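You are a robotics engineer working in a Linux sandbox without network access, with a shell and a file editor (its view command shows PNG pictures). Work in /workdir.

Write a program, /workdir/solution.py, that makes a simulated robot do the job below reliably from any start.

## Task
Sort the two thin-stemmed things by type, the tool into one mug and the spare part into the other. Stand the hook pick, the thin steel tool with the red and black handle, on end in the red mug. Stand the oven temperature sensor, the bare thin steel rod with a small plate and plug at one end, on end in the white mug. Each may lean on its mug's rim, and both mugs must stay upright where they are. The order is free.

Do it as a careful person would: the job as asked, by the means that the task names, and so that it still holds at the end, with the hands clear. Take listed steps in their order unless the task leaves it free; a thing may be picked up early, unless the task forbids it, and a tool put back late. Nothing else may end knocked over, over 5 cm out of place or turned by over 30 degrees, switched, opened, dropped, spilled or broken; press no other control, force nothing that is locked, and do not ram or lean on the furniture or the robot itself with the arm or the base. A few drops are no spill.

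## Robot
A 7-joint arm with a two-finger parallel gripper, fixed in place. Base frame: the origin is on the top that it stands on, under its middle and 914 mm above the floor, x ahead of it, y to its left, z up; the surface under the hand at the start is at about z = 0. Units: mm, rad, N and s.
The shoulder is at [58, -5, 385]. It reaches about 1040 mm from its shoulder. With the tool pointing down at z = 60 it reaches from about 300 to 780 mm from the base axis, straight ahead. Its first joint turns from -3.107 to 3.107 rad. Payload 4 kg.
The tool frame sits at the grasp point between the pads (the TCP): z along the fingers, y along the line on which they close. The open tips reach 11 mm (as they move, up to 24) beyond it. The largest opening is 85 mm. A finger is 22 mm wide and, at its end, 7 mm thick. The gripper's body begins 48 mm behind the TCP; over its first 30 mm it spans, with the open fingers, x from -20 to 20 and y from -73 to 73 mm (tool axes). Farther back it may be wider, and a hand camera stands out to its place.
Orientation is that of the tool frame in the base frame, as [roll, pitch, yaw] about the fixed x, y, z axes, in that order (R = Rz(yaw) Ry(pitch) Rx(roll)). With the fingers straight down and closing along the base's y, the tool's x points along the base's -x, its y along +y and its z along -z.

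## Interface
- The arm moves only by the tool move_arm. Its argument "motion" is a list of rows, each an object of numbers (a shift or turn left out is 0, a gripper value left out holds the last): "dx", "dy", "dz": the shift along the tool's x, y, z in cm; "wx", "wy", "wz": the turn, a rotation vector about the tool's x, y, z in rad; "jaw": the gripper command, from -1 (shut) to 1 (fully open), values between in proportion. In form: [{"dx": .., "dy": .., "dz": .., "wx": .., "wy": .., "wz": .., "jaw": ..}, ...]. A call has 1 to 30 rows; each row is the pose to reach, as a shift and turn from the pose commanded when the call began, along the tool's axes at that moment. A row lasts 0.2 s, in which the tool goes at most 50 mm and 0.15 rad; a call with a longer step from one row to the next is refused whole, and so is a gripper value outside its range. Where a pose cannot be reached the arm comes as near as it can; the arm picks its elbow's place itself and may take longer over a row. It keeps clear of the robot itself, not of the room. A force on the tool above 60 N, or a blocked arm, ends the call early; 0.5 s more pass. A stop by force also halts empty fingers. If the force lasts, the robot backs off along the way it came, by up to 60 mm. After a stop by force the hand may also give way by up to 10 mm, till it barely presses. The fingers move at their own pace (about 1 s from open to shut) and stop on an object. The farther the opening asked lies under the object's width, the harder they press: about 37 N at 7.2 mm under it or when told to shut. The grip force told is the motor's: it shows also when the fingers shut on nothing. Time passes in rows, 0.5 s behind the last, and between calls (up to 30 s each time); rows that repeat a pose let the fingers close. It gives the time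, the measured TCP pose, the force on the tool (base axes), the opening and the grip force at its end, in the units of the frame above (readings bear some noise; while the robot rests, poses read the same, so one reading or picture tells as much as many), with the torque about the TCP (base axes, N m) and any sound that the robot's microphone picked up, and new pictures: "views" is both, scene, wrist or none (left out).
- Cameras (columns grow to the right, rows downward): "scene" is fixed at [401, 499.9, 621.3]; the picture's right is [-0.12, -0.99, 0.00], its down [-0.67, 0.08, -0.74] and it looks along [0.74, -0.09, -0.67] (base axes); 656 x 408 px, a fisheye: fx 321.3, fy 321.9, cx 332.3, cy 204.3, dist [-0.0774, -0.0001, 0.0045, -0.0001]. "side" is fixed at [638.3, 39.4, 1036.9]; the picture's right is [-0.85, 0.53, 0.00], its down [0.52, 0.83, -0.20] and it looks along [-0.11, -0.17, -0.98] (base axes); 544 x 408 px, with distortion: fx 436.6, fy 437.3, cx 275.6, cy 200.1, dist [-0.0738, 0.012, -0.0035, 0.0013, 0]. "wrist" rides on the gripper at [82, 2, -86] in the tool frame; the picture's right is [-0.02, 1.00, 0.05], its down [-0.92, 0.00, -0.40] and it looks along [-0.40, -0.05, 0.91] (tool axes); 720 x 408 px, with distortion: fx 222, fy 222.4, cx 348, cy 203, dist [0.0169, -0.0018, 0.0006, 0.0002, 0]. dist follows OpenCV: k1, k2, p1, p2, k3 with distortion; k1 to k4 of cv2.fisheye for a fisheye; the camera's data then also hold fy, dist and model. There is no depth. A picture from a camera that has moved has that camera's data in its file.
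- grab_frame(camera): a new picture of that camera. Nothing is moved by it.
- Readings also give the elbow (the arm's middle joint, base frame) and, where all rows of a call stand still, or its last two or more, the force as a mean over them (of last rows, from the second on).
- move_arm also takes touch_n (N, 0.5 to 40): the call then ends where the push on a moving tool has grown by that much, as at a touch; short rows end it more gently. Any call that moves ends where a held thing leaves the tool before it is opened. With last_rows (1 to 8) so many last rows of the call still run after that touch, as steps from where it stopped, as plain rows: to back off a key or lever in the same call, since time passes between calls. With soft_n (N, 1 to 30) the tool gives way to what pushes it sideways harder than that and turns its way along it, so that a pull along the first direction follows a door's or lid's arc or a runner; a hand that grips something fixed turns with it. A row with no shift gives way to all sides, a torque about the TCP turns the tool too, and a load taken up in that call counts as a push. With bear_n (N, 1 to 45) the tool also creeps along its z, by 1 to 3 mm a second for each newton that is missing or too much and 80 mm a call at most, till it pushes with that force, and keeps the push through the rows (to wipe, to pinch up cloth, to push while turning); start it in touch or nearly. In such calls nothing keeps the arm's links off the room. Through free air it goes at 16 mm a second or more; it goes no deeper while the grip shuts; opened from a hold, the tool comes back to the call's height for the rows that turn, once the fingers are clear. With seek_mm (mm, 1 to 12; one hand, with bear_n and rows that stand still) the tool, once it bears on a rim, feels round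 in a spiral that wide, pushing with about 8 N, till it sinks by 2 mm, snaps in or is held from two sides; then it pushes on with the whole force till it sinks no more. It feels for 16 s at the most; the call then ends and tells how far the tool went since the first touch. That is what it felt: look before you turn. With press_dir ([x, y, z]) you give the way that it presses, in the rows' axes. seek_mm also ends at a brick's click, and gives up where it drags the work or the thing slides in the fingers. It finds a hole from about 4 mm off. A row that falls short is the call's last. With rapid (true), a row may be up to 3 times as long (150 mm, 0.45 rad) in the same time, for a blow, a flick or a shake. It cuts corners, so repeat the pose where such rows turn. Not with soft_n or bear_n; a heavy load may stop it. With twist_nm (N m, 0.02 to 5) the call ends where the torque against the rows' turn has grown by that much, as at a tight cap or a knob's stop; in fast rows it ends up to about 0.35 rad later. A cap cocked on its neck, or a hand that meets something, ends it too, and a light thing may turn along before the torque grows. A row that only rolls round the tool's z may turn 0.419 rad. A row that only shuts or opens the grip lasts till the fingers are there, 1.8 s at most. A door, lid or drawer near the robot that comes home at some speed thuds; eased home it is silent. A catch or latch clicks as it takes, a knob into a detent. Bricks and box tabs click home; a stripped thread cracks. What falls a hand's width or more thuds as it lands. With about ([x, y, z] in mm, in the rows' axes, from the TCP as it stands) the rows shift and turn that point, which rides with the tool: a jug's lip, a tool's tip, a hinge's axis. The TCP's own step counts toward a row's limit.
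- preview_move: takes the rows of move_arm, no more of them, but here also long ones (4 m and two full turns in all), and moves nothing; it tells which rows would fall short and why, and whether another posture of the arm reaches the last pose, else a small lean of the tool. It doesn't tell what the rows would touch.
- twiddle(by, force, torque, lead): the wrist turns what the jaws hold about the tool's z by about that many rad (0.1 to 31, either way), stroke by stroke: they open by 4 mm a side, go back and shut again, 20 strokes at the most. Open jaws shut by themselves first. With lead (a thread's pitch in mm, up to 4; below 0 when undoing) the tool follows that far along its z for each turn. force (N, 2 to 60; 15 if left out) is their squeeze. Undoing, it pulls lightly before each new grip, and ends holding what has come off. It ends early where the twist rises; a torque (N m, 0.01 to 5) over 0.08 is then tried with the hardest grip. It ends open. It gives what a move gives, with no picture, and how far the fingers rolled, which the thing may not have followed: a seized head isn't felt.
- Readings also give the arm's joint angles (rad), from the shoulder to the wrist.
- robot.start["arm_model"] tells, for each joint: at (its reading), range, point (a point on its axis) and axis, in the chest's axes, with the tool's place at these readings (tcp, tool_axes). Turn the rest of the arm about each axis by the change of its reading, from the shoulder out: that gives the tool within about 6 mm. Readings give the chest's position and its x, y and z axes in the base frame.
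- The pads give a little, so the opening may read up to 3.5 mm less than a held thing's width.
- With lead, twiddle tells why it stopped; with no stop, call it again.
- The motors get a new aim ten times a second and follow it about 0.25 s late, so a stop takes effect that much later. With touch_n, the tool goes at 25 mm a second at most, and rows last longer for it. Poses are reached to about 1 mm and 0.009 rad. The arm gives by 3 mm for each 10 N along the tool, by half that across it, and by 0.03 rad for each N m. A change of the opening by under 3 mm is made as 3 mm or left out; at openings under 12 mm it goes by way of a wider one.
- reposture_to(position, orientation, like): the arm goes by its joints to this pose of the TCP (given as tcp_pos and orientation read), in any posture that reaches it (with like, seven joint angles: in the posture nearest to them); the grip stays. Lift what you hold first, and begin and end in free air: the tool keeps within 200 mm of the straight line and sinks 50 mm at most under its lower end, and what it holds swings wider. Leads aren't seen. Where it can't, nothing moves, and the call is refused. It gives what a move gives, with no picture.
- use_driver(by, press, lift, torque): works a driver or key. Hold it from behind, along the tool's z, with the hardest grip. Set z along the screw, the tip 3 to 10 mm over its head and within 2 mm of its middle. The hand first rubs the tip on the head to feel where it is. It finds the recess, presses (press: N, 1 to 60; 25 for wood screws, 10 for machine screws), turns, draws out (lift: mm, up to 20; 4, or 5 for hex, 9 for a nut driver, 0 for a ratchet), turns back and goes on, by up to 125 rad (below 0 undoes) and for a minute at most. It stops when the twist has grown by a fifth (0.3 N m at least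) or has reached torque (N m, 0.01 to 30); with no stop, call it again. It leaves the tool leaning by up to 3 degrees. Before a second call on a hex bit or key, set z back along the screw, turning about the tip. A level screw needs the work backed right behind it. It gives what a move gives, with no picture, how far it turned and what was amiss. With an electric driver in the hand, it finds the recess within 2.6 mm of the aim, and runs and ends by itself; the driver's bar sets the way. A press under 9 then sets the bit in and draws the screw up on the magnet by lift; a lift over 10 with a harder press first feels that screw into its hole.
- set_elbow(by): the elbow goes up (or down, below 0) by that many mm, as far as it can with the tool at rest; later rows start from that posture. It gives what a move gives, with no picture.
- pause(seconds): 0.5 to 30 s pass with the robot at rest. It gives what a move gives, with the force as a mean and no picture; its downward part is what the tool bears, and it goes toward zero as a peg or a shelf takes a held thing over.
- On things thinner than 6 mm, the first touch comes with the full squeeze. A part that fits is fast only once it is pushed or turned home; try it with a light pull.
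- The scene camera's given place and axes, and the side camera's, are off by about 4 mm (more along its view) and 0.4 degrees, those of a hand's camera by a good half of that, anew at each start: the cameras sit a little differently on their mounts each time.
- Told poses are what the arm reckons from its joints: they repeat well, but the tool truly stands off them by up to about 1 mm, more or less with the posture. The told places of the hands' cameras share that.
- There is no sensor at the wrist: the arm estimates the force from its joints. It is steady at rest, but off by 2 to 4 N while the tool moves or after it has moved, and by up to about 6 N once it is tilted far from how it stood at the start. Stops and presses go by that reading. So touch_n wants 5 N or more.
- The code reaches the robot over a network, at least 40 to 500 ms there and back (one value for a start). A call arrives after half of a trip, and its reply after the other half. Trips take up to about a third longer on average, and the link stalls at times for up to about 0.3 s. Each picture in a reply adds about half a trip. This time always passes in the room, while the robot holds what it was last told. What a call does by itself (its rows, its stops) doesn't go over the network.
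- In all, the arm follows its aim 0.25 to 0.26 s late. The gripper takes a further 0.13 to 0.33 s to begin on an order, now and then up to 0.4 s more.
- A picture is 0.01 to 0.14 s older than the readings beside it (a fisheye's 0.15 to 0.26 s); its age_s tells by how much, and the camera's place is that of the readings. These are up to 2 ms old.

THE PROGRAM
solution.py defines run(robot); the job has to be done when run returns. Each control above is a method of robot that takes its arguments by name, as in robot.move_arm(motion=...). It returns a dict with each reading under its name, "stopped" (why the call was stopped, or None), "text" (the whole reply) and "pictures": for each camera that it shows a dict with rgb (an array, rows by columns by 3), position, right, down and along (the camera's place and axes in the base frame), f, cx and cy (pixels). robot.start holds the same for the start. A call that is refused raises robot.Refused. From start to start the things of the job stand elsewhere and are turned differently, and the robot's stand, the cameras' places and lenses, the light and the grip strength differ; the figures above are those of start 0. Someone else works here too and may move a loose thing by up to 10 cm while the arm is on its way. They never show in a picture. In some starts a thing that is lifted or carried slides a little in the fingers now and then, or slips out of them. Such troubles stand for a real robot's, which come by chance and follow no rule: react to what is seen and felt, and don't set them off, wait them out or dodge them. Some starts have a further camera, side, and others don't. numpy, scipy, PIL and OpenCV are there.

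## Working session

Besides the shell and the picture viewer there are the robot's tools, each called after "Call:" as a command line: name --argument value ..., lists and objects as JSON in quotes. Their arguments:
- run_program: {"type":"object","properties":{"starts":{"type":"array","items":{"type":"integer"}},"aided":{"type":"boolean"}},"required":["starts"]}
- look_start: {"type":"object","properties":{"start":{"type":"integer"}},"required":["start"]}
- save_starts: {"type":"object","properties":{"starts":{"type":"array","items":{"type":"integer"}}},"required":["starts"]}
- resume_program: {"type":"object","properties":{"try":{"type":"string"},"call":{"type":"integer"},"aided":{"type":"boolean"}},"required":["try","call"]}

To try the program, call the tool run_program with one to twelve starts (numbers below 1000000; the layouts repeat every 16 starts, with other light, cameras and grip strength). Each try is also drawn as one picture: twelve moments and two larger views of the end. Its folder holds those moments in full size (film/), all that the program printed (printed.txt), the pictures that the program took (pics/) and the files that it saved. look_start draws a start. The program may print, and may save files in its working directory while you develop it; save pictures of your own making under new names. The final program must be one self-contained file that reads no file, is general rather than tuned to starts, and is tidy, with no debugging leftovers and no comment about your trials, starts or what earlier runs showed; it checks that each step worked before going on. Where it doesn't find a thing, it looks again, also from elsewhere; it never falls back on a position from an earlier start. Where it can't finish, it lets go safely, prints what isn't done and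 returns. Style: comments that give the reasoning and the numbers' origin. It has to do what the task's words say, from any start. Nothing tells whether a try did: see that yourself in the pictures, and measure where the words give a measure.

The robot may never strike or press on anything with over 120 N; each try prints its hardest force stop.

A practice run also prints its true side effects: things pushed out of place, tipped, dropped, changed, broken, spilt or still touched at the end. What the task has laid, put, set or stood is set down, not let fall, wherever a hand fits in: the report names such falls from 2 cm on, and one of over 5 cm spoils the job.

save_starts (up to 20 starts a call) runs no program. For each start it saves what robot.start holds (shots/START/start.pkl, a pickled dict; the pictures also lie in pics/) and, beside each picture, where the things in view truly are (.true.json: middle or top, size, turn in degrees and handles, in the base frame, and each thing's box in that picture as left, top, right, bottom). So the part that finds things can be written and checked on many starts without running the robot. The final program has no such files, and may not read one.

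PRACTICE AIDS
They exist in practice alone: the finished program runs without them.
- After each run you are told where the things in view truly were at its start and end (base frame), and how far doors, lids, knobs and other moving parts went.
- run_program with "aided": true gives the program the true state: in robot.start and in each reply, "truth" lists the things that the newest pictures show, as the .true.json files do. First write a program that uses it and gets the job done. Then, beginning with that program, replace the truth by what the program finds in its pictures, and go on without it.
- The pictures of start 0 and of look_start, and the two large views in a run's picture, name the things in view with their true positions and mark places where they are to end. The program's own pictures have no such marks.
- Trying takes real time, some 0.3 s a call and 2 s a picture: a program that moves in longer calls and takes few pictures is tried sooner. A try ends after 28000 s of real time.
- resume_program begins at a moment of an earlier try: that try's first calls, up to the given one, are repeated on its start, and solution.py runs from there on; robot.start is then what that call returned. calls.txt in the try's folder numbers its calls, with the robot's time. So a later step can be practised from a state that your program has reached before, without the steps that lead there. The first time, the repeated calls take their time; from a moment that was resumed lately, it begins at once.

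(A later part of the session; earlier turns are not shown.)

```bash
cd /workdir && cat parts/d_find.py
```

```text
# ------------------------------------------------------------ finding things

class Cues:
    """What a view shows near a point, in terms that hardly depend on the light:
    edges and their direction, paleness and redness."""

    def __init__(self, view, near):
        self.view = view
        self.pixel = np.linalg.norm(near - view.eye) / view.focal[0]  # its width there
        rgb = cv2.GaussianBlur(view.rgb, (0, 0), max(0.7, 0.5 / self.pixel))
        pale = np.log(rgb[..., 1:].mean(2) + 0.1)
        edges = edge_field(pale)
        # The blurred share lets a search feel an edge from a few mm off.
        edges = 0.6 * edges + 0.6 * cv2.GaussianBlur(edges, (0, 0), max(1.0, 1.5 / self.pixel))
        self.image = np.dstack([edges, pale, redness(rgb)])

    def tube(self, points, direction, radius):
        """How well edges run along both sides of a tube through the points."""
        run = self.view.project(points + direction) - self.view.project(points)
        angle = 2 * np.arctan2(run[..., 1], run[..., 0])
        side = radius * unit(np.cross(points - self.view.eye, direction))
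        sides = (self.view.sample(points + sign * side, self.image) for sign in (-1, 1))
        return both(*((seen * (v[..., 0] * np.cos(angle) + v[..., 1] * np.sin(angle))).mean(0)
                      for v, seen in sides))

    def likeness(self, thing, pose, flat=UP, hidden=None):
        """How much the heavy end and the stem look the part, about 0 to 1, in each
        pose. The sensor's plug has its broad face towards flat."""
        side = unit(np.cross(pose.foot - self.view.eye, pose.axis))
        broad = unit(np.cross(flat, pose.axis))
        ends = self.view.project(pose.at(np.array([40, 100])), limit=np.inf)
        angle = 2 * np.arctan2(*(ends[1] - ends[0]).T[::-1])

        def probe(along, across, rise=None):
            """Mean cues on both sides of the axis: on the outline, or with rise on the plug."""
            along, across = combos(along, np.r_[across, np.negative(across)])
            points = pose.at(along) + np.multiply.outer(across, side if rise is None else broad)
            points += (rise or 0) * np.cross(pose.axis, broad)
            values, seen = self.view.sample(points, self.image)
            if hidden:
                seen &= ~hidden(points)
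            mean = np.einsum("mnc,mn->cn", values, seen) / np.maximum(seen.sum(0), len(along) / 3)
            return SimpleNamespace(lengthwise=mean[0] * np.cos(angle) + mean[1] * np.sin(angle),
                                   busy=mean[2], pale=mean[3], red=mean[4])

        if thing is PICK:  # a dark handle with a narrow neck and a red cap
            body, neck, stem = np.arange(12, 63, 10), (77, 82, 87), np.arange(95, 180, 12)
            outline = (probe(body, 10.3).lengthwise + probe(neck, 7.3).lengthwise
                       - probe((-1, 90), (3.5, 5)).lengthwise)
            dark = (probe(body, 14).pale - probe(body, (2, 7)).pale
                    + probe(neck, 11).pale - probe(neck, 4).pale
                    + probe(95, 5).pale - probe(86, 3).pale)
            head = (0.18 * outline + 0.08 * dark
                    + 0.15 * probe(4, 3).red - 0.5 * probe((66, 74, 82), 2).red)
        else:  # two contacts on a pale plug, and the plate
            stem = np.linspace(48, 171, 11)
            outline = (probe((7.5, 12.5), 16.3, 7).lengthwise + probe(37.5, 20, 0).lengthwise
                       - 2 * probe((5.5, 14.5), (6, 13), 7).lengthwise
                       - probe((0, 20), (6, 12), 5).lengthwise
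                       - probe((36, 38), (9, 17), 7).lengthwise
                       - probe((36, 38), (9, 17), -7).lengthwise)
            head = (0.2 * outline - 0.2 * probe((-14, 52), 13).busy - 0.2 * probe((8, 36), 30).busy
                    - np.maximum(-0.9 - probe((10, 20, 28), (0, 12)).pale, 0))
        # However thin a stem is, the lens puts its two edges over two pixels apart.
        radius = max(thing.stem, 1.2 * self.pixel)
        core = probe(stem, 0.35 * radius)
        darker = np.clip(probe(stem, radius + 3).pale - core.pale, -0.1, 0.5)
        return head, (0.5 * probe(stem, radius).lengthwise + 0.4 * core.lengthwise + 0.5 * darker
                      - 0.6 * probe(stem, (radius + 6, 14)).busy
                      - 0.15 * probe(thing.length + np.array([8, 16, 24]), radius).lengthwise)


def edge_field(pale):
    """Each edge as a narrow ridge about 1 high, whatever its contrast: the cosine
    and sine of its doubled direction, and the ridge itself."""
    gy, gx = np.gradient(pale)
    edges = np.dstack([gy * gy - gx * gx, -2 * gx * gy, gx * gx + gy * gy])
    # A slope of 2.5 % a pixel lies above the grain and below the pick's faint shaft.
    return edges / (1.5 * cv2.GaussianBlur(edges[..., 2], (0, 0), 2.5)[..., None] + 0.025 ** 2)


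def climb(score, seeds, spans):
    """The best score near the seeds, and where. Each value is scanned in turn,
    over a span that shrinks, and after each round the worse seeds drop out."""
    seeds = np.array(seeds, float)
    for size in (1, 0.9, 0.4, 0.15):
        for step in np.diag(spans)[np.flatnonzero(spans)]:
            tries = seeds[:, None] + np.outer(np.linspace(-size, size, 21), step)
            scores = score(*tries.reshape(-1, len(spans)).T).reshape(len(seeds), -1)
            seeds = tries[np.arange(len(seeds)), scores.argmax(1)]
        seeds = seeds[np.argsort(-scores.max(1))[:len(seeds) // 4 + 1]]
    return scores.max(), seeds[0]


def both(head, stem):
    """One score from two, in which the weaker part counts most."""
    return 0.25 * (head + stem) + 0.5 * np.minimum(head, stem)


def narrow_marks(cues, thing, middle, half_size, yaw):
    """x, y and yaw of the likeliest places where something narrow and as long
    as the thing marks the plain top."""
    pad = int(thing.length / 6)
    grid = level_grid(middle, *np.add(half_size, 3 * pad), 3, yaw)
    values, seen = cues.view.sample(grid, cues.image)
    marked = seen * np.minimum(values[..., 2] + (values[..., 3] < -1), 0.6)
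    offsets, turns = level_grid(0, 3 * pad, 3 * pad, 3, yaw), np.radians(np.arange(0, 360, 4))
    votes = []
    for turn in turns:
        along = offsets @ heading(turn) + thing.length / 2
        across = np.abs(offsets @ heading(turn + np.pi / 2))
        on, beside = ((along > 0) * (along < thing.length) * np.maximum(3.5 - np.abs(d), 0)
                      for d in (across, across - thing.radius(along) - 13))
        kernel = on / on.sum() - 0.8 * beside / beside.sum()
        votes.append(cv2.filter2D(marked, -1, kernel)[pad:-pad, pad:-pad])
    votes = np.array(votes)
    peaks = np.argwhere(votes == ndimage.maximum_filter(votes, 5))
    turn, row, column = peaks[np.argsort(-votes[tuple(peaks.T)])[:150]].T
    return np.c_[grid[row + pad, column + pad, :2], turns[turn]]


def fit_lying(view, thing, room, near=None):
    """The score and pose of the best match on the counter. With near, the search
    keeps to where the thing may have been pushed from that pose."""
    middle, half_size = room.to_base((room.end / 2 + 50, -300, 7)), (room.end / 2 - 50, 300)
    if near:
        middle, half_size = near.at(thing.length / 2), (120, 120)
    cues = Cues(view, middle)
    seeds = narrow_marks(cues, thing, middle, half_size, room.yaw)
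    if near:
        seeds[-1] = *middle[:2], near.yaw

    def pose(x, y, yaw, tip, foot, slide):
        """A seed with either half swung aside, and slid along itself."""
        shift = heading(yaw).T * slide + heading(yaw + np.pi / 2).T * (tip + foot) / 2
        return thing.lying(x + shift[0], y + shift[1], yaw + (tip - foot) / 120, room.height)

    score, values = climb(lambda *values: both(*cues.likeness(thing, pose(*values))),
                          np.pad(seeds, ((0, 0), (0, 3))), (0, 0, 0, 8, 8, 26))
    return score, pose(*values)


def rim_votes(view, grid, step):
    """For each point of a level grid, how much of a mug's rim shows round it."""
    pale, seen = view.sample(grid, np.log(view.rgb[..., 1] + 0.1))
    edges = edge_field(cv2.GaussianBlur(pale, (0, 0), 0.8)) * cv2.erode(np.uint8(seen), disk(2))[..., None]
    x, y, _ = level_grid(0, 48, 48, step).transpose(2, 0, 1)
    ring, angle = np.exp(-((np.hypot(x, y) - Mug.RADIUS + 2) / 4) ** 2), 2 * np.arctan2(y, x)
    return -(cv2.filter2D(edges[..., 0], -1, ring * np.cos(angle))
             + cv2.filter2D(edges[..., 1], -1, ring * np.sin(angle))) / ring.sum()


def find_rims(views, middle, half_size, yaw, rises=(0,)):
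    """(score, middle) of the likeliest rims, best first. Views agree on a rim only
    at its true height, so that is searched too, as rises over middle."""
    grids = np.array([level_grid(middle + rise * UP, *half_size, 1.5, yaw) for rise in rises])
    votes = np.array([[rim_votes(view, grid, 1.5) for grid in grids] for view in views])
    votes = np.sort(votes, 0)[-3:].mean(0)  # it may be hidden in the other views
    rims = []
    for _ in range(4):
        best = np.unravel_index(votes.argmax(), votes.shape)
        rims.append((votes[best], grids[best]))
        votes[:, np.linalg.norm(grids[best[0]] - grids[best], axis=-1) < 70] = 0
    return rims


def find_mugs(views, room):
    """Both mugs by colour, or None. True rims score over 0.33, others under 0.23."""
    rims = find_rims(views, room.to_base((room.end / 2 + 50, -300, Mug.HEIGHT)),
                     (room.end / 2 - 50, 340), room.yaw, range(-21, 19, 3))[:2]
    turns = np.radians(np.arange(0, 360, 2))
    out, arc = heading(turns), np.radians(np.arange(-15, 76, 15))[:, None, None]
    mugs, reds = [], []
    for _, top in rims:
        wall = top + Mug.RADIUS * out - np.arange(20, 81, 20)[:, None, None] * UP
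        # The handle is half a ring, 32 in radius and 13 thick, round a point 45 under the rim.
        loop = top + Mug.RADIUS * out - 45 * UP + 32 * (np.cos(arc) * out + np.sin(arc) * UP)
        red, handle = 0, 0
        for view in views:
            cues = Cues(view, top)
            values, seen = view.sample(wall, cues.image)
            red += (values[..., 4] * seen * (out @ (view.eye - top) > Mug.RADIUS)).mean()
            handle += cues.tube(loop, np.cos(arc) * UP - np.sin(arc) * out, 6.5)
        mugs.append(Mug(top, turns[ndimage.gaussian_filter1d(handle, 2, mode="wrap").argmax()]))
        reds.append(red)
    if rims[1][0] < 0.27 or max(reds) < 2 * min(reds):
        return None
    return {"red": mugs[np.argmax(reds)], "white": mugs[np.argmin(reds)]}


def bare_counter(view):
    """Where the picture shows the bare top. Shadows and patches of lamplight fade
    into its white, whereas things are set off from it by an edge."""
    rgb = cv2.GaussianBlur(view.rgb, (0, 0), 1.0)
    slope = np.hypot(*np.gradient(np.log(rgb.min(2) + 0.25)))
    smooth = cv2.morphologyEx(np.uint8((slope < 0.05) & (rgb.max(2) > 0.27)), cv2.MORPH_OPEN, disk(1))
    _, patches = cv2.connectedComponents(smooth, connectivity=4)
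    bare = smooth * (np.bincount(patches.ravel(), is_white(rgb).ravel()) > 150)[patches]
    return cv2.dilate(bare, disk(1))


def find_driver(views, room):
    """Foot and axes of the black impact driver, or None."""
    solid = np.array([(x, y, z) for x, z, r in DRIVER for y in (-0.6 * r, 0.6 * r)])
    beside = np.array([(x, y, z) for x, z, r in DRIVER for y in (-1.3 * r - 7, 1.3 * r + 7)])
    collar = [(95, y, 199) for y in (-18, 0, 18)]  # red, on its bit
    points = np.vstack([collar, solid, beside])
    images = [cv2.GaussianBlur(np.dstack([view.rgb.max(2) < 0.33, redness(view.rgb)]), (0, 0), 1.5)
              for view in views]

    def score(x, y, yaw):
        placed = np.c_[x, y, np.full_like(x, room.height)][:, None] + points @ spin(UP, -yaw)
        total = 0
        for view, image in zip(views, images):
            values, seen = view.sample(placed, image)
            dark, around = np.split(values[:, 3:, 0], 2, axis=1)
            total += (np.minimum(*np.split(seen[:, 3:], 2, axis=1)) * (1.5 * dark - around - 0.5)).mean(1)
            total += 0.15 * seen[:, 1] * (values[:, :3, 1] @ (-1, 2, -1))
        return total / len(views)

    grid = level_grid(room.to_base((room.end / 2 + 100, -250, 30)), room.end / 2 - 100, 250, 12, room.yaw)
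    bare = sum(np.prod(view.sample(grid, 1 - image[..., 0]), 0) for view, image in zip(views, images))
    spots = grid.reshape(-1, 3)[np.argsort(bare, None)[:300]]
    spot, yaw = combos(range(len(spots)), np.radians(np.arange(0, 360, 15)))
    seeds = np.c_[spots[spot, :2], yaw]
    best, (x, y, yaw) = climb(score, seeds[np.argsort(-score(*seeds.T))[:40]], (12, 12, 0.25))
    return best, np.array([x, y, room.height]), spin(UP, yaw)


def map_clutter(views, room):
    """Which cells over the counter are filled. Columns rise from the top for as
    long as no view sees the bare top through them. The driver overhangs, so it
    is put in by its shape."""
    cells = room.cells()
    sightings, free = 0, False
    for view in views:
        bare, seen = view.sample(cells.reshape(len(cells), -1, 3), bare_counter(view))
        free |= seen & (bare > 0)
        sightings += seen
    filled = np.logical_and.accumulate((~free & (sightings > 1)).reshape(cells.shape[:3]), axis=2)
    best, foot, axes = find_driver(views, room)
    for x, z, radius in DRIVER:
        filled |= np.linalg.norm(cells - foot - axes @ (x, 0, z), axis=-1) < radius + 3
    return filled
```

```bash
cd /workdir && cat parts/e_arm.py parts/f_motion.py
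```

```text
# ------------------------------------------------------------ arm and room

class Arm:
    """Kinematics of the arm, for many postures at once."""

    # Rough travel of the hand for one radian of each joint.
    LEVER = np.array([800, 800, 500, 600, 350, 400, 180])

    def __init__(self, start):
        model = start["arm_model"]
        chest, axes = np.array(start["chest position"]), np.array(start["chest axes"])
        self.at = np.array(model["at"])
        self.low, self.high = np.array(model["range"]).T
        self.low[3] += 0.2  # a fully stretched arm cannot correct its aim
        self.points = np.array(model["point"]) @ axes + chest
        self.axes = unit(np.array(model["axis"]) @ axes)
        self.tcp = np.array(model["tcp"]) @ axes + chest
        self.tool = (np.array(model["tool_axes"]) @ axes).T
        tcp, self.tool_at_zero, joints, _ = (a[0] for a in self.forward(np.zeros((1, 7))))
        self.shoulder = np.r_[joints[0, :2], joints[1, 2]]
        self.links = np.diff(np.r_[joints[1::2, 2], tcp[2]])

    def forward(self, q):
        """TCP, tool axes (columns), joint points and joint axes of each posture."""
        turn, shift = np.tile(np.eye(3), (len(q), 1, 1)), np.zeros((len(q), 3))
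        points, axes = [], []
        for j in range(7):
            points.append(turn @ self.points[j] + shift)
            axes.append(turn @ self.axes[j])
            turn = turn @ spin(self.axes[j], q[:, j] - self.at[j])
            shift = points[j] - turn @ self.points[j]
        return turn @ self.tcp + shift, turn @ self.tool, np.stack(points, 1), np.stack(axes, 1)

    def follow(self, q, tcp, tool):
        """Postures after a short move, and which of them arrive within the joints'
        ranges. Like move_arm, this takes the least joint motion."""
        q = q.copy()
        for _ in range(5):
            at, turn, points, axes = self.forward(q)
            miss = np.c_[(tcp - at) / 300, np.cross(turn, tool, axis=-2).sum(-1) / 2]
            jac = np.concatenate([np.cross(axes, at[:, None] - points) / 300, axes], 2)
            pull = np.linalg.solve(jac.transpose(0, 2, 1) @ jac + 1e-4 * np.eye(6), miss[..., None])
            q += np.clip((jac @ pull)[..., 0], -0.4, 0.4)
        in_range = ((q > self.low + 0.05) & (q < self.high - 0.05)).all(1)
        return q, in_range & (np.abs(miss).max(1) < 2e-3)

    def solve(self, tcp, tool, swings=(-1.2, -0.8, -0.4, 0.0, 0.4)):
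        """Postures for the poses, with the index of the pose that each one reaches.

        They are solved as for a ball shoulder and a ball wrist, with the elbow
        swung to several places and the wrist bent either way, and then
        corrected for the few mm by which the real joints are offset."""
        upper, fore, hand = self.links
        span = tcp - hand * tool[:, :, 2] - self.shoulder
        bend = ((span ** 2).sum(1) - upper ** 2 - fore ** 2) / (2 * upper * fore)
        index, swing, flip = combos(np.flatnonzero(np.abs(bend) < 0.98), swings, (1, -1))
        span, q4 = span[index], np.arccos(bend[index])
        ahead = unit(span)
        right = unit(np.cross(ahead, UP))
        rise = np.arctan2(fore * np.sin(q4), upper + fore * np.cos(q4))[:, None]
        out = np.cos(swing)[:, None] * np.cross(right, ahead) + np.sin(swing)[:, None] * right
        elbow = np.cos(rise) * ahead + np.sin(rise) * out
        q1, q2 = np.arctan2(elbow[:, 1], elbow[:, 0]), np.arccos(np.clip(elbow[:, 2], -1, 1))
        turn = spin(UP, q1) @ spin(Y, q2)
        forearm = np.einsum("nji,nj->ni", turn, span - upper * elbow)
        q3 = -np.arctan2(forearm[:, 1], forearm[:, 0])
        turn = turn @ spin(UP, -q3) @ spin(Y, q4)
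        rest = turn.transpose(0, 2, 1) @ tool[index] @ self.tool_at_zero.T
        q5 = -np.arctan2(flip * rest[:, 1, 2], flip * rest[:, 0, 2])
        q6 = flip * np.arccos(np.clip(rest[:, 2, 2], -1, 1))
        q7 = -np.arctan2(flip * rest[:, 2, 1], -flip * rest[:, 2, 0])
        q, good = self.follow(np.c_[q1, q2, q3, q4, q5, q6, q7], tcp[index], tool[index])
        good &= np.abs(q[:, 0]) < 1.7  # the elbow stays in front of the camera mast
        return q[good], index[good]


def box_distance(points, low, high):
    """Distance to a box, negative inside."""
    beyond = np.maximum(np.subtract(low, points), points - high)
    return np.linalg.norm(np.maximum(beyond, 0), axis=-1) + np.minimum(beyond.max(-1), 0)


def post_distance(points, top, radius):
    """Distance to an upright cylinder whose top has its middle at top."""
    side = np.hypot(points[..., 0] - top[0], points[..., 1] - top[1]) - radius
    above = points[..., 2] - top[2]
    return (np.hypot(np.maximum(side, 0), np.maximum(above, 0))
            + np.minimum(np.maximum(side, above), 0))


def line_distance(points, a, b):
    part = np.clip((points - a) @ (b - a) / ((b - a) @ (b - a)), 0, 1)
    return np.linalg.norm(points - a - part[..., None] * (b - a), axis=-1)


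class Room:
    """What the arm has to keep clear of.

    Its own axes run along the counter from the robot, out from the front edge,
    and up from the top. The fittings' sizes were measured in the cameras'
    pictures; their places follow from the counter's edges as seen in this run."""

    DEPTH = 615
    CELL = 6
    CORNER = np.array([160, -DEPTH, 5])  # first cell of the clutter map

    def __init__(self, yaw, distance):
        self.place(yaw, distance, 0.0)
        self.end = 800.0       # where the range begins; this near until it is seen
        self.clutter = None    # distance from each cell to the nearest filled one
        self.mugs = {}         # by colour
        self.things = {}       # Pose of each thing that is not in the hand

    def place(self, yaw, distance, height):
        self.yaw, self.axes = yaw, spin(UP, yaw)
        self.origin = self.axes @ (0, distance, height)

    @property
    def height(self):
        return self.origin[2]

    def to_room(self, points):
        return (points - self.origin) @ self.axes

    def to_base(self, points):
        return np.asarray(points, float) @ self.axes.T + self.origin

    def cells(self):
        """The middles of the clutter map's cells."""
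        shape = np.int32(((self.end - 8, -8, 260) - self.CORNER) / self.CELL)
        return self.to_base(self.CORNER + self.CELL * np.moveaxis(np.indices(shape), 0, -1))

    def fittings(self, points):
        """Distance to the fixed furniture, the counter's top left aside."""
        local, far = self.to_room(points), 5000
        boxes = [((-far, -far, -far), (far, -self.DEPTH, far)),       # wall
                 ((-far, -far, 450), (far, -300, far)),               # wall cabinets
                 ((self.end - 10, -far, 395), (far, -215, far)),      # microwave
                 ((self.end, -far, -far), (far, 250, 150)),           # range, top propped up
                 ((-far, -far, -far), (self.CORNER[0], -300, far))]   # unseen, beside the robot
        return np.min([box_distance(local, *box) for box in boxes], 0)

    def loose(self, points, ignore=()):
        """Distance to whatever stands or lies on the counter."""
        local = self.to_room(points)
        if self.clutter is None:  # not looked at yet: anything may be 250 tall
            return box_distance(local, (0, -self.DEPTH, 0), (2000, 30, 250))
        cell = (local - self.CORNER) / self.CELL
        inside = np.clip(cell, 0, np.array(self.clutter.shape) - 1)
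        gap = ndimage.map_coordinates(self.clutter, np.moveaxis(inside, -1, 0), order=1)
        gap = np.hypot(gap, self.CELL * np.linalg.norm(cell - inside, axis=-1)) - self.CELL / 2
        for colour, mug in self.mugs.items():
            if colour not in ignore:
                gap = np.minimum(gap, mug.distance(points))
        for thing, pose in self.things.items():
            if thing not in ignore:
                gap = np.minimum(gap, thing.distance(points, pose))
        return gap


# -------------------------------------------------------------------- motion

class Hand:
    """Moves the arm through the room, and knows what is in its fingers."""

    ROOMY = 14  # clearance asked for on the way; the room is known to about 8

    def __init__(self, robot):
        self.robot = robot
        self.arm = Arm(robot.start)
        self.reading = robot.start
        self.tcp, self.tool = tool_pose(robot.start)  # as last commanded
        self.lens = View(robot.start)
        self.eye = (self.lens.eye - self.tcp) @ self.tool
        self.eye_axes = self.lens.axes @ self.tool
        self.room = None
        self.load = None  # (Thing, Pose in the tool frame)
        self.random = np.random.default_rng(0)

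    @property
    def posture(self):
        return np.array(self.reading["joint angles"], float)

    def balls(self, opening):
        """Balls (x, y, z, radius in the tool frame) that cover the hand; the
        first twelve are the fingers' pads."""
        gap, tip = opening / 2, tip_reach(opening)
        pads = [(x, side * (gap + 4), tip - back, 6)
                for x in (-6, 6) for side in (-1, 1) for back in (4, 15, 27)]
        pairs = [(0, gap + 10, tip - 45, 18), (0, 0.45 * gap + 32, -52, 24),  # linkage
                 (58, 28, -152, 29)]                                          # arm's own camera
        body = [(0, 0, -72, 34), (-30, 0, -102, 31), (55, 0, -120, 16),
                (*(self.eye - 13 * self.eye_axes[2]), 24)]
        wrist = [(0, 0, z, 45) for z in (-110, -150, -190, -230)]
        return np.array(pads + pairs + [(x, -y, z, r) for x, y, z, r in pairs] + body + wrist)

    def clearance(self, q, opening=None, load=None, ignore=(), touching=False):
        """The least gap round the robot in each posture. With touching, the pads
        and the load may be on the counter."""
        tcp, tool, joints, axes = self.arm.forward(q)
        balls = self.balls(self.reading["width"] if opening is None else opening)
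        low_balls = 12
        if load:
            thing, hold = load
            along = np.linspace(8, thing.length, 16)
            balls = np.vstack([np.c_[hold.at(along), np.maximum(thing.radius(along), 6)], balls])
            low_balls += len(along)
        points = tcp[:, None] + balls[:, :3] @ tool.transpose(0, 2, 1)
        over_counter = points[..., 2] - self.room.height
        if touching:
            over_counter[:, :low_balls] = np.inf
        gap = np.min([over_counter, self.room.fittings(points), self.room.loose(points, ignore),
                      post_distance(points, self.arm.shoulder + 250 * UP, 110),   # own column
                      box_distance(points, (-110, -150, 0), (135, 215, 110))], 0)  # and stand
        shoulder, elbow, wrist = joints[:, 1], joints[:, 3], joints[:, 5]
        links = ([(shoulder + t * (elbow - shoulder), 60) for t in (0.4, 0.6, 0.8)]
                 + [(elbow + t * (wrist - elbow), 52) for t in (0.2, 0.36, 0.52, 0.68, 0.84)]
                 + [(elbow + side * 26 * axes[:, 3], 55) for side in (-1, 1)]
                 + [(wrist + side * 22 * axes[:, 5], 44) for side in (-1, 1)]
                 + [(wrist + 45 * tool[:, :, 2], 54)])
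        points = np.stack([point for point, _ in links], 1)
        link_gap = np.min([self.room.fittings(points), self.room.loose(points, ignore),
                           points[..., 2] - self.room.height,
                           post_distance(points, (-52, 167, 2000), 45)], 0)       # camera mast
        return np.minimum((gap - balls[:, 3]).min(1), (link_gap - [r for _, r in links]).min(1))

    def travel(self, a, b):
        return np.linalg.norm((a - b) * Arm.LEVER, axis=-1)

    def route(self, goal):
        """Postures between which the joints can run straight to the goal, or None."""
        ends = np.array([self.posture, goal])
        at_ends = self.clearance(ends, load=self.load) - 1
        _, outmost, highest = self.room.to_room(self.arm.forward(ends)[0]).max(0)

        def advance(a, b):
            """The last clear posture on the way from a to b."""
            way = np.linspace(a, b, int(self.travel(a, b) / 10) + 2)
            # The way may be as tight as an end is, but only near that end.
            needed = (at_ends + 0.1 * self.travel(way[:, None], ends)).min(1)
            good = self.clearance(way, load=self.load) >= np.minimum(needed, self.ROOMY)
            if self.load:  # a load stays low over the counter, in case it drops
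                place = self.room.to_room(self.arm.forward(way)[0])
                good &= (place[:, 1] < max(outmost + 25, -120)) & (place[:, 2] < highest + 90)
            return b if good.all() else way[max(good.argmin() - 2, 0)]

        def clear(a, b):
            return advance(a, b) is b

        path = list(ends) if clear(*ends) else self._grow_trees(ends, advance)
        if path is None:
            return None
        for _ in range(3):  # cut the corners, then drop the stops that are not needed
            for _ in range(25 * (len(path) > 2)):
                i, j = sorted(self.random.choice(len(path) - 1, 2, replace=False))
                a, b = (path[k] + self.random.random() * (path[k + 1] - path[k]) for k in (i, j))
                if clear(a, b):
                    path[i + 1:j + 1] = [a, b]
            for i in range(len(path) - 2, 0, -1):
                if clear(path[i - 1], path[i + 1]):
                    del path[i]
        return path

    def _grow_trees(self, ends, advance):
        """Grow a random tree from each end until the two meet (RRT-Connect)."""
        slack = np.array([0.5, 0.5, 0.7, 0.6, 1.0, 1.0, 1.0])
        low = np.maximum(ends.min(0) - slack, self.arm.low + 0.1)
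        high = np.minimum(ends.max(0) + slack, self.arm.high - 0.1)
        trees = [[[end]] for end in ends]  # each a list of paths from its end

        def grow(tree, target, limit):
            distances = self.travel(np.array([path[-1] for path in tree]), target)
            path = tree[distances.argmin()]
            part = min(1, limit / max(distances.min(), 1))
            reached = advance(path[-1], path[-1] + part * (target - path[-1]))
            if self.travel(reached, path[-1]) > 15:
                tree.append(path + [reached])
            return path + [reached]

        for turn in range(2500):
            own = grow(trees[turn % 2], self.random.uniform(low, high), 200)
            other = grow(trees[1 - turn % 2], own[-1], 600)
            if np.allclose(own[-1], other[-1]):
                path = own + other[-2::-1]
                return path[::-1] if turn % 2 else path
        return None

    def _arrived(self, reading, tcp, tool):
        """Keep the reading; rows count from the aim, unless the arm fell short."""
        self.reading = reading
        at, turned = tool_pose(reading)
        reached = (not reading["stopped"] and np.linalg.norm(at - tcp) < 4
                   and np.abs(turned - tool).max() < 0.03)
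        self.tcp, self.tool = (tcp, tool) if reached else (at, turned)
        return reached

    def go(self, postures, costs):
        """Go to the cheapest posture that a clear route leads to; gives its index."""
        costs = np.array(costs, float)
        for _ in range(4):
            if not np.isfinite(costs).any():
                break
            best = costs.argmin()
            path = self.route(postures[best])
            if path:
                for a, b in zip(path, path[1:]):
                    # In short legs reposture_to has no cause to choose a way of its own.
                    for q in np.linspace(a, b, int(self.travel(a, b) / 350) + 2)[1:]:
                        self._take_posture(q)
                return best
            costs[self.travel(postures, postures[best]) < 400] = np.inf
        raise Setback("there is no clear way for the arm")

    def _take_posture(self, q):
        tcp, tool = (a[0] for a in self.arm.forward(q[None])[:2])
        try:
            reading = self.robot.reposture_to(
                position=tcp.tolist(), like=q.tolist(),
                orientation=Rotation.from_matrix(tool).as_euler("xyz").tolist())
        except self.robot.Refused as refusal:
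            raise Setback(f"a move was refused: {refusal}")
        if not self._arrived(reading, tcp, tool):
            raise Setback(f"a move ended early: {reading['stopped']}")

    def glide(self, tcp, tool=None, step=25.0, **options):
        """Go straight to a pose nearby, step mm in a row. Tells if it arrived."""
        tool = self.tool if tool is None else tool
        shift = (tcp - self.tcp) @ self.tool
        turn = Rotation.from_matrix(self.tool.T @ tool).as_rotvec()
        count = int(min(max(np.linalg.norm(shift) / step, np.linalg.norm(turn) / 0.08), 29)) + 1
        rows = [dict(zip(("dx", "dy", "dz", "wx", "wy", "wz"), row.tolist()))
                for row in np.linspace(0, np.r_[shift / 10, turn], count + 1)[1:]]
        return self._arrived(self.robot.move_arm(motion=rows, **options), tcp, tool)

    def jaws(self, opening):
        row = {"jaw": float(np.clip(opening / 42.5 - 1, -1, 1))}
        self._arrived(self.robot.move_arm(motion=[row, row]), self.tcp, self.tool)

    def look(self):
        """A picture at rest; the still row lets the arm settle and gives its pose."""
        self.reading = self.robot.move_arm(motion=[{"dx": 0.0}], views="wrist")
        return View(self.reading)

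    def in_sight(self, tcp, tool, points):
        """The share of the points in the picture and above the fingers, for each pose."""
        local = (points - tcp[:, None]) @ tool
        pixels = self.lens.project(self.lens.tcp + local @ self.lens.tool.T)
        tips = self.lens.project(self.lens.tcp + self.lens.tool @ (11, 0, 11))
        return ((pixels > 12) & (pixels < (self.lens.size[0] - 12, tips[1]))).all(-1).mean(-1)

    def look_from(self, eye, points, leeway=40, then=None):
        """Look at the points from near eye, in a posture that is close at hand
        and, where one is given, close to the posture that comes then."""
        count = 500
        stray = self.random.normal(0, leeway, (count, 3))
        along = unit(unit(points.mean(0) - eye - stray) + self.random.normal(0, 0.15, (count, 3)))
        right = unit(np.cross(heading(self.random.uniform(0, 2 * np.pi, count)), along))
        tool = np.stack([right, np.cross(along, right), along], 2) @ self.eye_axes
        tcp = eye + stray - tool @ self.eye
        cost = (3000 * (1 - self.in_sight(tcp, tool, points))
                + 150 * np.linalg.norm(stray, axis=1) / leeway)
        q, index = self.arm.solve(tcp, tool)
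        good = self.clearance(q, load=self.load) > self.ROOMY + 6
        q = q[good]
        cost = cost[index[good]] + self.travel(q, self.posture)
        self.go(q, cost if then is None else cost + 2 * self.travel(q, then))
        return self.look()
```

```bash
cd /workdir && cat parts/g_plan.py parts/x_truth.py parts/x_aided2.py dev.py
```

```text
# ------------------------------------------------------------------ planning

HOLD_AT = 125            # from the foot; the pads then end 20 above a mug's rim
HOVER = 40               # no higher, or the wrist meets the wall cabinets
SLOPE = np.radians(68)   # a thing this steep spans from a mug's middle to its rim
LET_GO = 22              # opening that frees a stem
BACK_OFF = 45
PAD = 7                  # a finger's thickness at its end


def thing_axes(axis, roll=0.0):
    """Columns: towards the foot, across the stem (level but for the roll), down."""
    across = unit(np.cross(UP, axis))
    return np.stack([-axis, across, np.cross(-axis, across)], -1) @ spin(X, roll)


def tool_for(pose, hold, roll=0.0):
    """The TCP and tool axes that bring a thing, held as hold tells, to a pose."""
    tool = thing_axes(pose.axis, roll) @ np.stack([-hold.axis, Y, np.cross(-hold.axis, Y)])
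    return pose.foot - tool @ hold.foot, tool


def tight(clearance):
    """The cost of a narrow gap. Costs are reckoned in mm of the hand's travel."""
    return 40 * np.maximum(30 - clearance, 0)


@dataclass
class Grip:
    """A way to take a lying thing, with the camera facing its heavy end.

    Pitch leans the hand back over the stem, so that it need not lie flat once
    the thing is upright. Roll leans it sideways, which buys reach but lifts one
    finger off the counter."""
    thing: Thing
    along: float
    pitch: float
    roll: float

    @property
    def width(self):
        return 2 * float(self.thing.radius(self.along))

    @property
    def opening(self):
        return self.width + 19

    @property
    def bite(self):
        """How far the pads reach past the thing's axis with one on the counter."""
        height = np.interp(self.along, (0, self.thing.length), self.thing.rests)
        lost = (self.width / 2 + 2 + PAD) * abs(np.sin(self.roll))
        return (height - lost) / np.cos(self.roll)

    @property
    def hold(self):
        to_foot, _, down = spin(Y, self.pitch)
        between_pads = tip_reach(self.width) * UP - (self.bite - 11 * abs(np.sin(self.pitch))) * down
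        return Pose(between_pads + self.along * to_foot, -to_foot)

    def down(self, pose):
        return thing_axes(pose.axis, self.roll)[..., 2]


def reach_lying(hand, grip, pose, hold=None):
    """Hovering postures from which the grip can be lowered onto lying poses,
    with the index of the pose and a cost for each."""
    pose = Pose(np.atleast_2d(pose.foot), np.atleast_2d(pose.axis))
    tcp, tool = tool_for(pose, hold or grip.hold, grip.roll)
    q, index = hand.arm.solve(tcp, tool)
    low = hand.clearance(q, grip.opening, ignore=[grip.thing], touching=True)
    q, good = hand.arm.follow(q, (tcp - HOVER * grip.down(pose))[index], tool[index])
    high = hand.clearance(q, grip.opening, ignore=[grip.thing], touching=True)
    good &= (low > 6) & (high > 10)
    return q[good], index[good], tight(np.minimum(low, high))[good]


def standing_pose(mug, lean):
    """Heavy end in the mug's middle and just off its floor, the stem a few mm
    short of the rim at the heading lean."""
    out = heading(lean)
    return Pose(mug.top - 8 * out + (mug.FLOOR + 3 - mug.HEIGHT) * UP,
                np.cos(SLOPE) * out + np.sin(SLOPE) * UP)


def way_out(lean):
    """From a standing pose to one 18 above the rim. It slants a little with the
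    stem, which keeps the fingers from under anything that hangs over the mug."""
    return 12 * heading(lean) + (Mug.HEIGHT - Mug.FLOOR + 15) * UP


def reach_mug(hand, thing, hold):
    """Postures over the mug from which the thing can be lowered and left, with
    its (lean, roll about its stem) and a cost for each."""
    lean, roll = combos(np.radians(np.arange(0, 360, 15)), np.radians(np.arange(-120, 121, 30)))
    tcp, tool = tool_for(standing_pose(hand.room.mugs[thing.mug], lean), hold, roll)
    q, index = hand.arm.solve(tcp + way_out(lean), tool)
    gap = hand.clearance(q, 6, (thing, hold), [thing, thing.mug])
    q, index, gap = (a[gap > 10] for a in (q, index, gap))
    tcp, tool, lean, roll = (a[index] for a in (tcp, tool, lean, roll))
    low, good = hand.arm.follow(q, tcp, tool)
    for part in (0.25, 0.5, 0.75, 1):
        gap = np.minimum(gap, hand.clearance(q + part * (low - q), 6, (thing, hold),
                                             [thing, thing.mug], touching=True))
    away, leaves = hand.arm.follow(low, tcp - BACK_OFF * tool[:, :, 2], tool)
    for part in (0, 0.5, 1):
        gap = np.minimum(gap, hand.clearance(low + part * (away - low), LET_GO, ignore=[thing]))
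    good &= leaves & (gap > 8)
    return q[good], np.c_[lean, roll][good], (tight(gap) + 200 * np.abs(roll))[good]


def standing_grips(hand, thing):
    """For each pitch that lets the camera watch the heavy end and the hand reach
    the mug, a function that gives the cost from a posture on to the mug."""
    found = {}
    for pitch in np.radians([0, 8, 15, 22, 30, 38]):
        hold = Grip(thing, HOLD_AT, pitch, 0.0).hold
        if hand.in_sight(np.zeros((1, 3)), np.eye(3), hold.at([thing.head[0] * 0.8]))[0]:
            over, _, cost = reach_mug(hand, thing, hold)
            if len(over):
                cost = cost + 1000 * abs(pitch - np.radians(22))
                found[pitch] = lambda q, over=over, cost=cost: (
                    hand.travel(q[:, None], over) + cost).min(1)
    return found


def plan_grips(hand, thing, pose, to_mug):
    """(grips, hovering postures, costs) for taking the thing straight to its mug
    or, if to_mug is None, just for shifting it, where a slighter bite will do."""
    rolls = np.radians(np.arange(-28, 29, 4))
    if to_mug is None:
        choices = itertools.product(thing.handholds, np.radians([-30, -15, 0, 15, 30]), rolls)
    else:
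        choices = itertools.product([HOLD_AT], to_mug, rolls)
    grips, postures, costs = [], [], []
    for grip in (Grip(thing, *choice) for choice in choices):
        if grip.bite > (1.0 if to_mug is None else 3.3):
            q, _, cost = reach_lying(hand, grip, pose)
            onward = 1000 * abs(grip.pitch) if to_mug is None else to_mug[grip.pitch](q)
            cost = (cost + onward + 0.3 * hand.travel(q, hand.posture)
                    + 8000 / min(grip.bite, 6) + 1000 * abs(grip.roll))
            grips += [grip] * len(q)
            postures += list(q)
            costs += list(cost)
    return grips, np.array(postures), costs


def plan_lay_down(hand, grip, hold, to_mug):
    """(lying poses, hovering postures, costs) on free counter. The cheap ones are
    those from which a grip leads straight to the mug, or else those near them."""
    room, thing, count = hand.room, grip.thing, 4000
    middles = room.to_base(hand.random.uniform((300, -520, 0), (room.end, -120, 0), (count, 3)))
    yaws = hand.random.uniform(0, 2 * np.pi, count)
    feet = middles - thing.length / 2 * heading(yaws)
    poses = [thing.lying(*foot[:2], yaw, room.height) for foot, yaw in zip(feet, yaws)]
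    points = np.array([pose.at(np.linspace(0, thing.length, 12)) for pose in poses])
    space = np.min([room.loose(points, [thing]), room.fittings(points),
                    -room.to_room(points)[..., 1] - 60], 0).min(1)
    free = np.argsort(-np.minimum(space, 40), kind="stable")[:500]
    poses, points, space = [poses[i] for i in free], points[free], space[free]
    spots = Pose(points[:, 0], unit(points[:, -1] - points[:, 0]))
    q, index, cost = reach_lying(hand, grip, spots, hold)
    onward = np.full(len(q), 20000.0)
    for pitch, way_to_mug in to_mug.items():
        again, spot, narrow = reach_lying(hand, Grip(thing, HOLD_AT, pitch, 0.0), spots)
        apart = np.linalg.norm(points[index, None, ::11] - points[spot, ::11], axis=-1).sum(-1)
        then = np.where(apart > 0, 4000 + 20 * apart, 0.3 * hand.travel(q[:, None], again))
        onward = np.minimum(onward, (then + 2 * narrow + way_to_mug(again)).min(1, initial=np.inf))
    crowded = 40 * np.maximum(70 - space, 0) + 1000 * np.maximum(35 - space, 0)
    return ([poses[i] for i in index], q,
            cost + onward + crowded[index] + hand.travel(q, hand.posture))


def true_pose(thing,t,z0):
    a=np.radians(t['yaw'])+(np.pi if thing is SENSOR else 0)
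    return thing.lying(*np.array(t['centre'],float)[:2],a,z0)
def true_mug(t):
    a=np.radians(t['yaw']);return Mug(np.r_[t['centre'][:2],t['foot_top_z'][0]+95]-19*heading(a),a)
def true_room(room,T,end):
    mugs=sorted([t for t in T if t['name']=='mug'],key=lambda t:room.to_room(np.array(t['centre']))[1])
    z0=mugs[0]['foot_top_z'][0];room.origin[2]=z0;room.end=end
    for c,t in zip(['white','red'],[mugs[0],mugs[-1]]): room.mugs[c]=true_mug(t)
    cells=room.to_base(np.moveaxis(np.mgrid[:105,:85,:42],0,-1)*8+room.CORNER);occ=np.zeros(cells.shape[:3],bool)
    for t in T:
        if 'size' in t and t['name'] not in('mug',PICK.name,SENSOR.name):
            l=(cells-t['centre'])@spin(UP,np.radians(t['yaw']));h=np.array(t['size'])/2+3
            occ|=(np.abs(l)<h).all(-1)
            if t['name']=='impact driver': occ|=(np.abs(l-(60,0,58))<(90,9,9)).all(-1)|(np.abs(l-(60,0,58))<(30,16,16)).all(-1)
    room.clutter=ndimage.distance_transform_edt(~occ)*8
    for thing in (PICK,SENSOR):
        t=[t for t in T if t['name']==thing.name]
        if t and t[-1]['centre'][2]<z0+25: room.things[thing]=true_pose(thing,t[-1],z0)
import pickle,time
LOG=[];DBG=open('debug.txt','w')
def dbg(*a): print(*a,file=DBG,flush=True)
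class Job:
    def __init__(s,robot):
        s.hand=hand=Hand(robot);views=[hand.lens];s.T={}
        look=hand.look;s.tag='start';s.thing=None
        def look2():
            v=look();r=dict(hand.reading);r['pictures']={'wrist':{k:x for k,x in r['pictures']['wrist'].items() if k!='rgb'}}
            LOG.append((s.tag,s.thing and s.thing.name,r,hand.load and (hand.load[1].foot,hand.load[1].axis)));pickle.dump(LOG,open('log.pkl','wb'))
            for t in r['truth']:
                if 'size' not in t: continue
                key=t['name']
                if key in('mug','range knob','knob bezel'):
                    old=[k for k in s.T if k[0]==key];d=[np.linalg.norm(np.subtract(s.T[k]['centre'],t['centre'])) for k in old]
                    key=(key,len(old)) if len(old)<2 and min(d,default=99)>30 else old[int(np.argmin(d))]
                if key in s.T and np.linalg.norm(np.subtract(s.T[key]['centre'],t['centre']))>3 and not(s.thing and key==s.thing.name and s.touched): dbg('  MOVED',s.tag,r['time_s'],key,s.T[key]['centre'],s.T[key]['yaw'],t['centre'],t['yaw'])
                s.T[key]=t
            s.show(s.tag);return v
        hand.look=look2;s.touched=False
        tp=hand._take_posture
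        def tp2(q):
            tp(q);e=np.abs(hand.posture-q).max()
            if e>.08: dbg('  posture off',e.round(2),np.linalg.norm(hand.arm.forward(q[None])[2][0,3]-hand.reading['elbow']).round())
        hand._take_posture=tp2
        while not (edge:=find_front_edge(views,0)):
            hand.glide(hand.tcp-80*unit(hand.tcp*(1,1,0))+15*UP);views.append(hand.look())
        s.room=hand.room=Room(*edge)
    def show(s,tag):
        r=s.hand.reading;p,R=tool_pose(r)
        dbg(tag,r['time_s'],r['tcp_pos'],'F',r['ft_force'],'w',r['width'],r['grasp_force'],(r['stopped'] or '')[:70],[(t['centre'],t['yaw'],t['tilt'],t['foot_top_z'],((np.array(t['centre'])-p)@R).round(1).tolist()) for t in r.get('truth',[]) if s.thing and t['name']==s.thing.name],[l for l in r['text'].split('\n') if 'sound' in l or 'heard' in l])
    def survey(s):
        hand,room=s.hand,s.room;s.tag='survey';views=[]
        for k in range(4):
            e=room.end
            eye,(u0,u1)=[((400,-140,470),(200,650)),((450,140,470),(300,950)),((e-170,120,460),(400,e)),((e-200,-200,430),(450,e))][k]
            pts=room.to_base(np.c_[tuple(combos(np.linspace(u0,u1,5),np.linspace(-560,0,5),[0]))])
            views.append(hand.look_from(room.to_base(eye),pts))
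            room.end=find_counter_end(views,room) or room.end
        room.place(*find_front_edge(views,room.height),room.height)
        true_room(room,list(s.T.values()),find_counter_end(views,room));dbg('END',room.end)
    def touch(s,down,far):
        s.hand.glide(s.hand.tcp+far*down,step=1,touch_n=6);s.show('touch')
    def sort(s,thing):
        hand,room=s.hand,s.room;s.thing=thing;s.touched=False
        pose=room.things[thing];s.tag='close'
        around=pose.at(np.linspace(0,thing.length,5));around=np.vstack([around+o for o in(40*X,-40*X,40*Y,-40*Y)])
        hand.look_from(pose.at(80)+room.axes@(-40,70,250),around,30)
        pose=room.things[thing]=true_pose(thing,s.T[thing.name],room.height)
        to_mug=standing_grips(hand,thing)
        grips,q,c=plan_grips(hand,thing,pose,to_mug);direct=bool(grips)
        if not direct: grips,q,c=plan_grips(hand,thing,pose,None)
        hand.jaws(40)
        grip=grips[hand.go(q,c)];dbg(f'GRIP {thing.name} {grip.along} p{np.degrees(grip.pitch):.0f} r{np.degrees(grip.roll):.0f} b{grip.bite:.1f}',direct)
        s.tag='hover';hand.look();new=true_pose(thing,s.T[thing.name],room.height)
        if np.linalg.norm(new.foot-pose.foot)>8: raise Setback('moved')
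        tcp,tool=tool_for(pose,grip.hold,grip.roll);down=grip.down(pose)
        hand.jaws(grip.opening);hand.glide(tcp-12*down,tool,step=5,touch_n=10);s.tag='near';hand.look();s.touched=True
        s.touch(down,22)
        if abs(grip.roll)>.1 and grip.bite<5: hand.jaws(grip.width+5);s.touch(down,8)
        hand.jaws(0);p,R=tool_pose(hand.reading);hold=Pose((pose.foot-p)@R*(1,0,1),unit(pose.axis@R*(1,0,1)))
        hand.load=(thing,hold);del room.things[thing];dbg('hold',hold.foot.round(1),grip.hold.foot.round(1))
        s.tag='shut';hand.look()
        def held(tag):
            s.tag=tag;hand.look();chk()
        def chk():
            p,R=tool_pose(hand.reading)
            if np.linalg.norm(p+R@hold.at(thing.length/2)-s.T[thing.name]['centre'])>25: raise Setback('lost')
        hand.glide(hand.tcp-HOVER*down,step=10);s.show('lifted');held('lift')
        if not direct:
            poses,q,c=plan_lay_down(hand,grip,hold,to_mug);pose=poses[hand.go(q,c)];held('overlay')
            tcp,tool=tool_for(pose,hold,grip.roll);down=grip.down(pose)
            hand.glide(tcp-8*down,tool,step=5,touch_n=10);s.touch(down,14);hand.jaws(grip.opening);hand.load=None
            hand.glide(hand.tcp-HOVER*down);s.tag='laid';hand.look();room.things[thing]=true_pose(thing,s.T[thing.name],room.height);hand.jaws(60);return False
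        mug=room.mugs[thing.mug];q,l,c=reach_mug(hand,thing,hold);best=q[(c+hand.travel(q,hand.posture)).argmin()]
        p,R=(a[0] for a in hand.arm.forward(best[None])[:2]);s.tag='mug'
        hand.look_from(p+R@hand.eye+60*UP,mug.top+48*heading(np.arange(12)*np.pi/6),40,then=best);chk()
        old=mug.top;true_room(room,list(s.T.values()),950);mug=room.mugs[thing.mug]
        q,l,c=reach_mug(hand,thing,hold);lean,roll=l[hand.go(q,c+hand.travel(q,hand.posture))];dbg('STAND',np.degrees([lean-room.yaw,roll]).round())
        held('over');pose=standing_pose(mug,lean);tcp,tool=tool_for(pose,hold,roll)
        hand.glide(tcp+8*UP,tool,step=5,touch_n=8);s.show('lowered');s.touch(-UP,16);s.tag='in';hand.look()
        hand.jaws(LET_GO);hand.load=None;hand.glide(hand.tcp-BACK_OFF*hand.tool[:,2],step=8);room.things[thing]=pose
        s.tag='back';hand.look();s.tag='check'
        for off in [(-90,90,380),(60,160,380)]:
            hand.look_from(mug.top-95*UP+room.axes@off,mug.top+np.c_[tuple(combos([-70,70],[-70,70],[0,90]))])
        return True
def run(robot):
    np.set_printoptions(precision=2,suppress=True,linewidth=200)
    job=Job(robot);job.survey();hand=job.hand
    for thing in (SENSOR,PICK):
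        for k in range(6):
            try:
                if thing not in job.room.things or job.sort(thing): break
            except Setback as e:
                dbg('SETBACK',e);job.show('setback');job.tag='setback';hand.look()
                if hand.load: hand.jaws(30);hand.load=None
                job.survey()
import pickle,glob,os,sys,cv2,numpy as np,time
def load_parts(names):
    g=sys._getframe(1).f_globals
    for n in names:
        exec(compile(open(f'parts/{n}.py').read(),f'parts/{n}.py','exec'),g)
def log(run):
    L=pickle.load(open(f'runs/{run}/log.pkl','rb'))
    f=sorted(glob.glob(f'runs/{run}/pics/*wrist.png'),key=lambda p:int(os.path.basename(p).split('_')[0]))[1:]
    out=[]
    for (tag,name,r,hold,*rest),p in zip(L,f):
        r['pictures']['wrist']['rgb']=cv2.imread(p)[...,::-1].copy();r['file']=p
        out.append((tag,name,r,hold,*rest))
    return out
def show(ims,cols=2,name='v/a.png',scale=1.0):
    ims=[np.asarray(i) for i in ims]
    ims=[(np.clip(i,0,1.25)*200).astype(np.uint8) if i.dtype!=np.uint8 else i for i in ims]
    ims=[np.dstack([i]*3) if i.ndim==2 else i for i in ims]
    h=max(i.shape[0] for i in ims)+2;w=max(i.shape[1] for i in ims)+2
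    ims=[cv2.copyMakeBorder(i,0,h-i.shape[0],0,w-i.shape[1],0) for i in ims]
    while len(ims)%cols: ims.append(ims[0]*0)
    im=np.vstack([np.hstack(ims[i:i+cols]) for i in range(0,len(ims),cols)])
    if scale!=1: im=cv2.resize(im,None,fx=scale,fy=scale,interpolation=cv2.INTER_AREA if scale<1 else cv2.INTER_NEAREST)
    cv2.imwrite(name,im[...,::-1])
class FakeRobot:
    class Refused(Exception): pass
    def __init__(s,n): s.start=pickle.load(open(f'shots/{n}/start.pkl','rb'))
def truth_upto(L,k):
    T={}
    for e in L[:k+1]:
        for t in e[2].get('truth',[]):
            if 'size' not in t: continue
            key=t['name']
            if key in('mug','range knob','knob bezel'):
                old=[k for k in T if k[0]==key];d=[np.linalg.norm(np.subtract(T[k]['centre'],t['centre'])) for k in old]
                key=(key,len(old)) if len(old)<2 and min(d,default=99)>30 else old[int(np.argmin(d))]
            T[key]=t
    return T
RUNS=['006_start0','006_start6','006_start12']+[f'007_start{n}' for n in [1,2,3,4,5,7,8,9,10,11,13,14]]
def z0_of(L): return [t for e in L for t in e[2]['truth'] if t['name']=='mug'][0]['foot_top_z'][0]
def draw(v,pts,im=None,col=(0,255,0),r=2):
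    if im is None: im=(np.clip(v.rgb,0,1.25)*200).astype(np.uint8).copy()
    for p in v.project(np.asarray(pts,float)).reshape(-1,2): cv2.circle(im,(int(round(p[0])),int(round(p[1]))),r,col,-1)
    return im
def surveys(L):
    out=[];cur=[]
    for k,e in enumerate(L):
        if e[0]=='survey': cur.append(e[2])
        elif cur: out.append(cur);cur=[]
    return out
```

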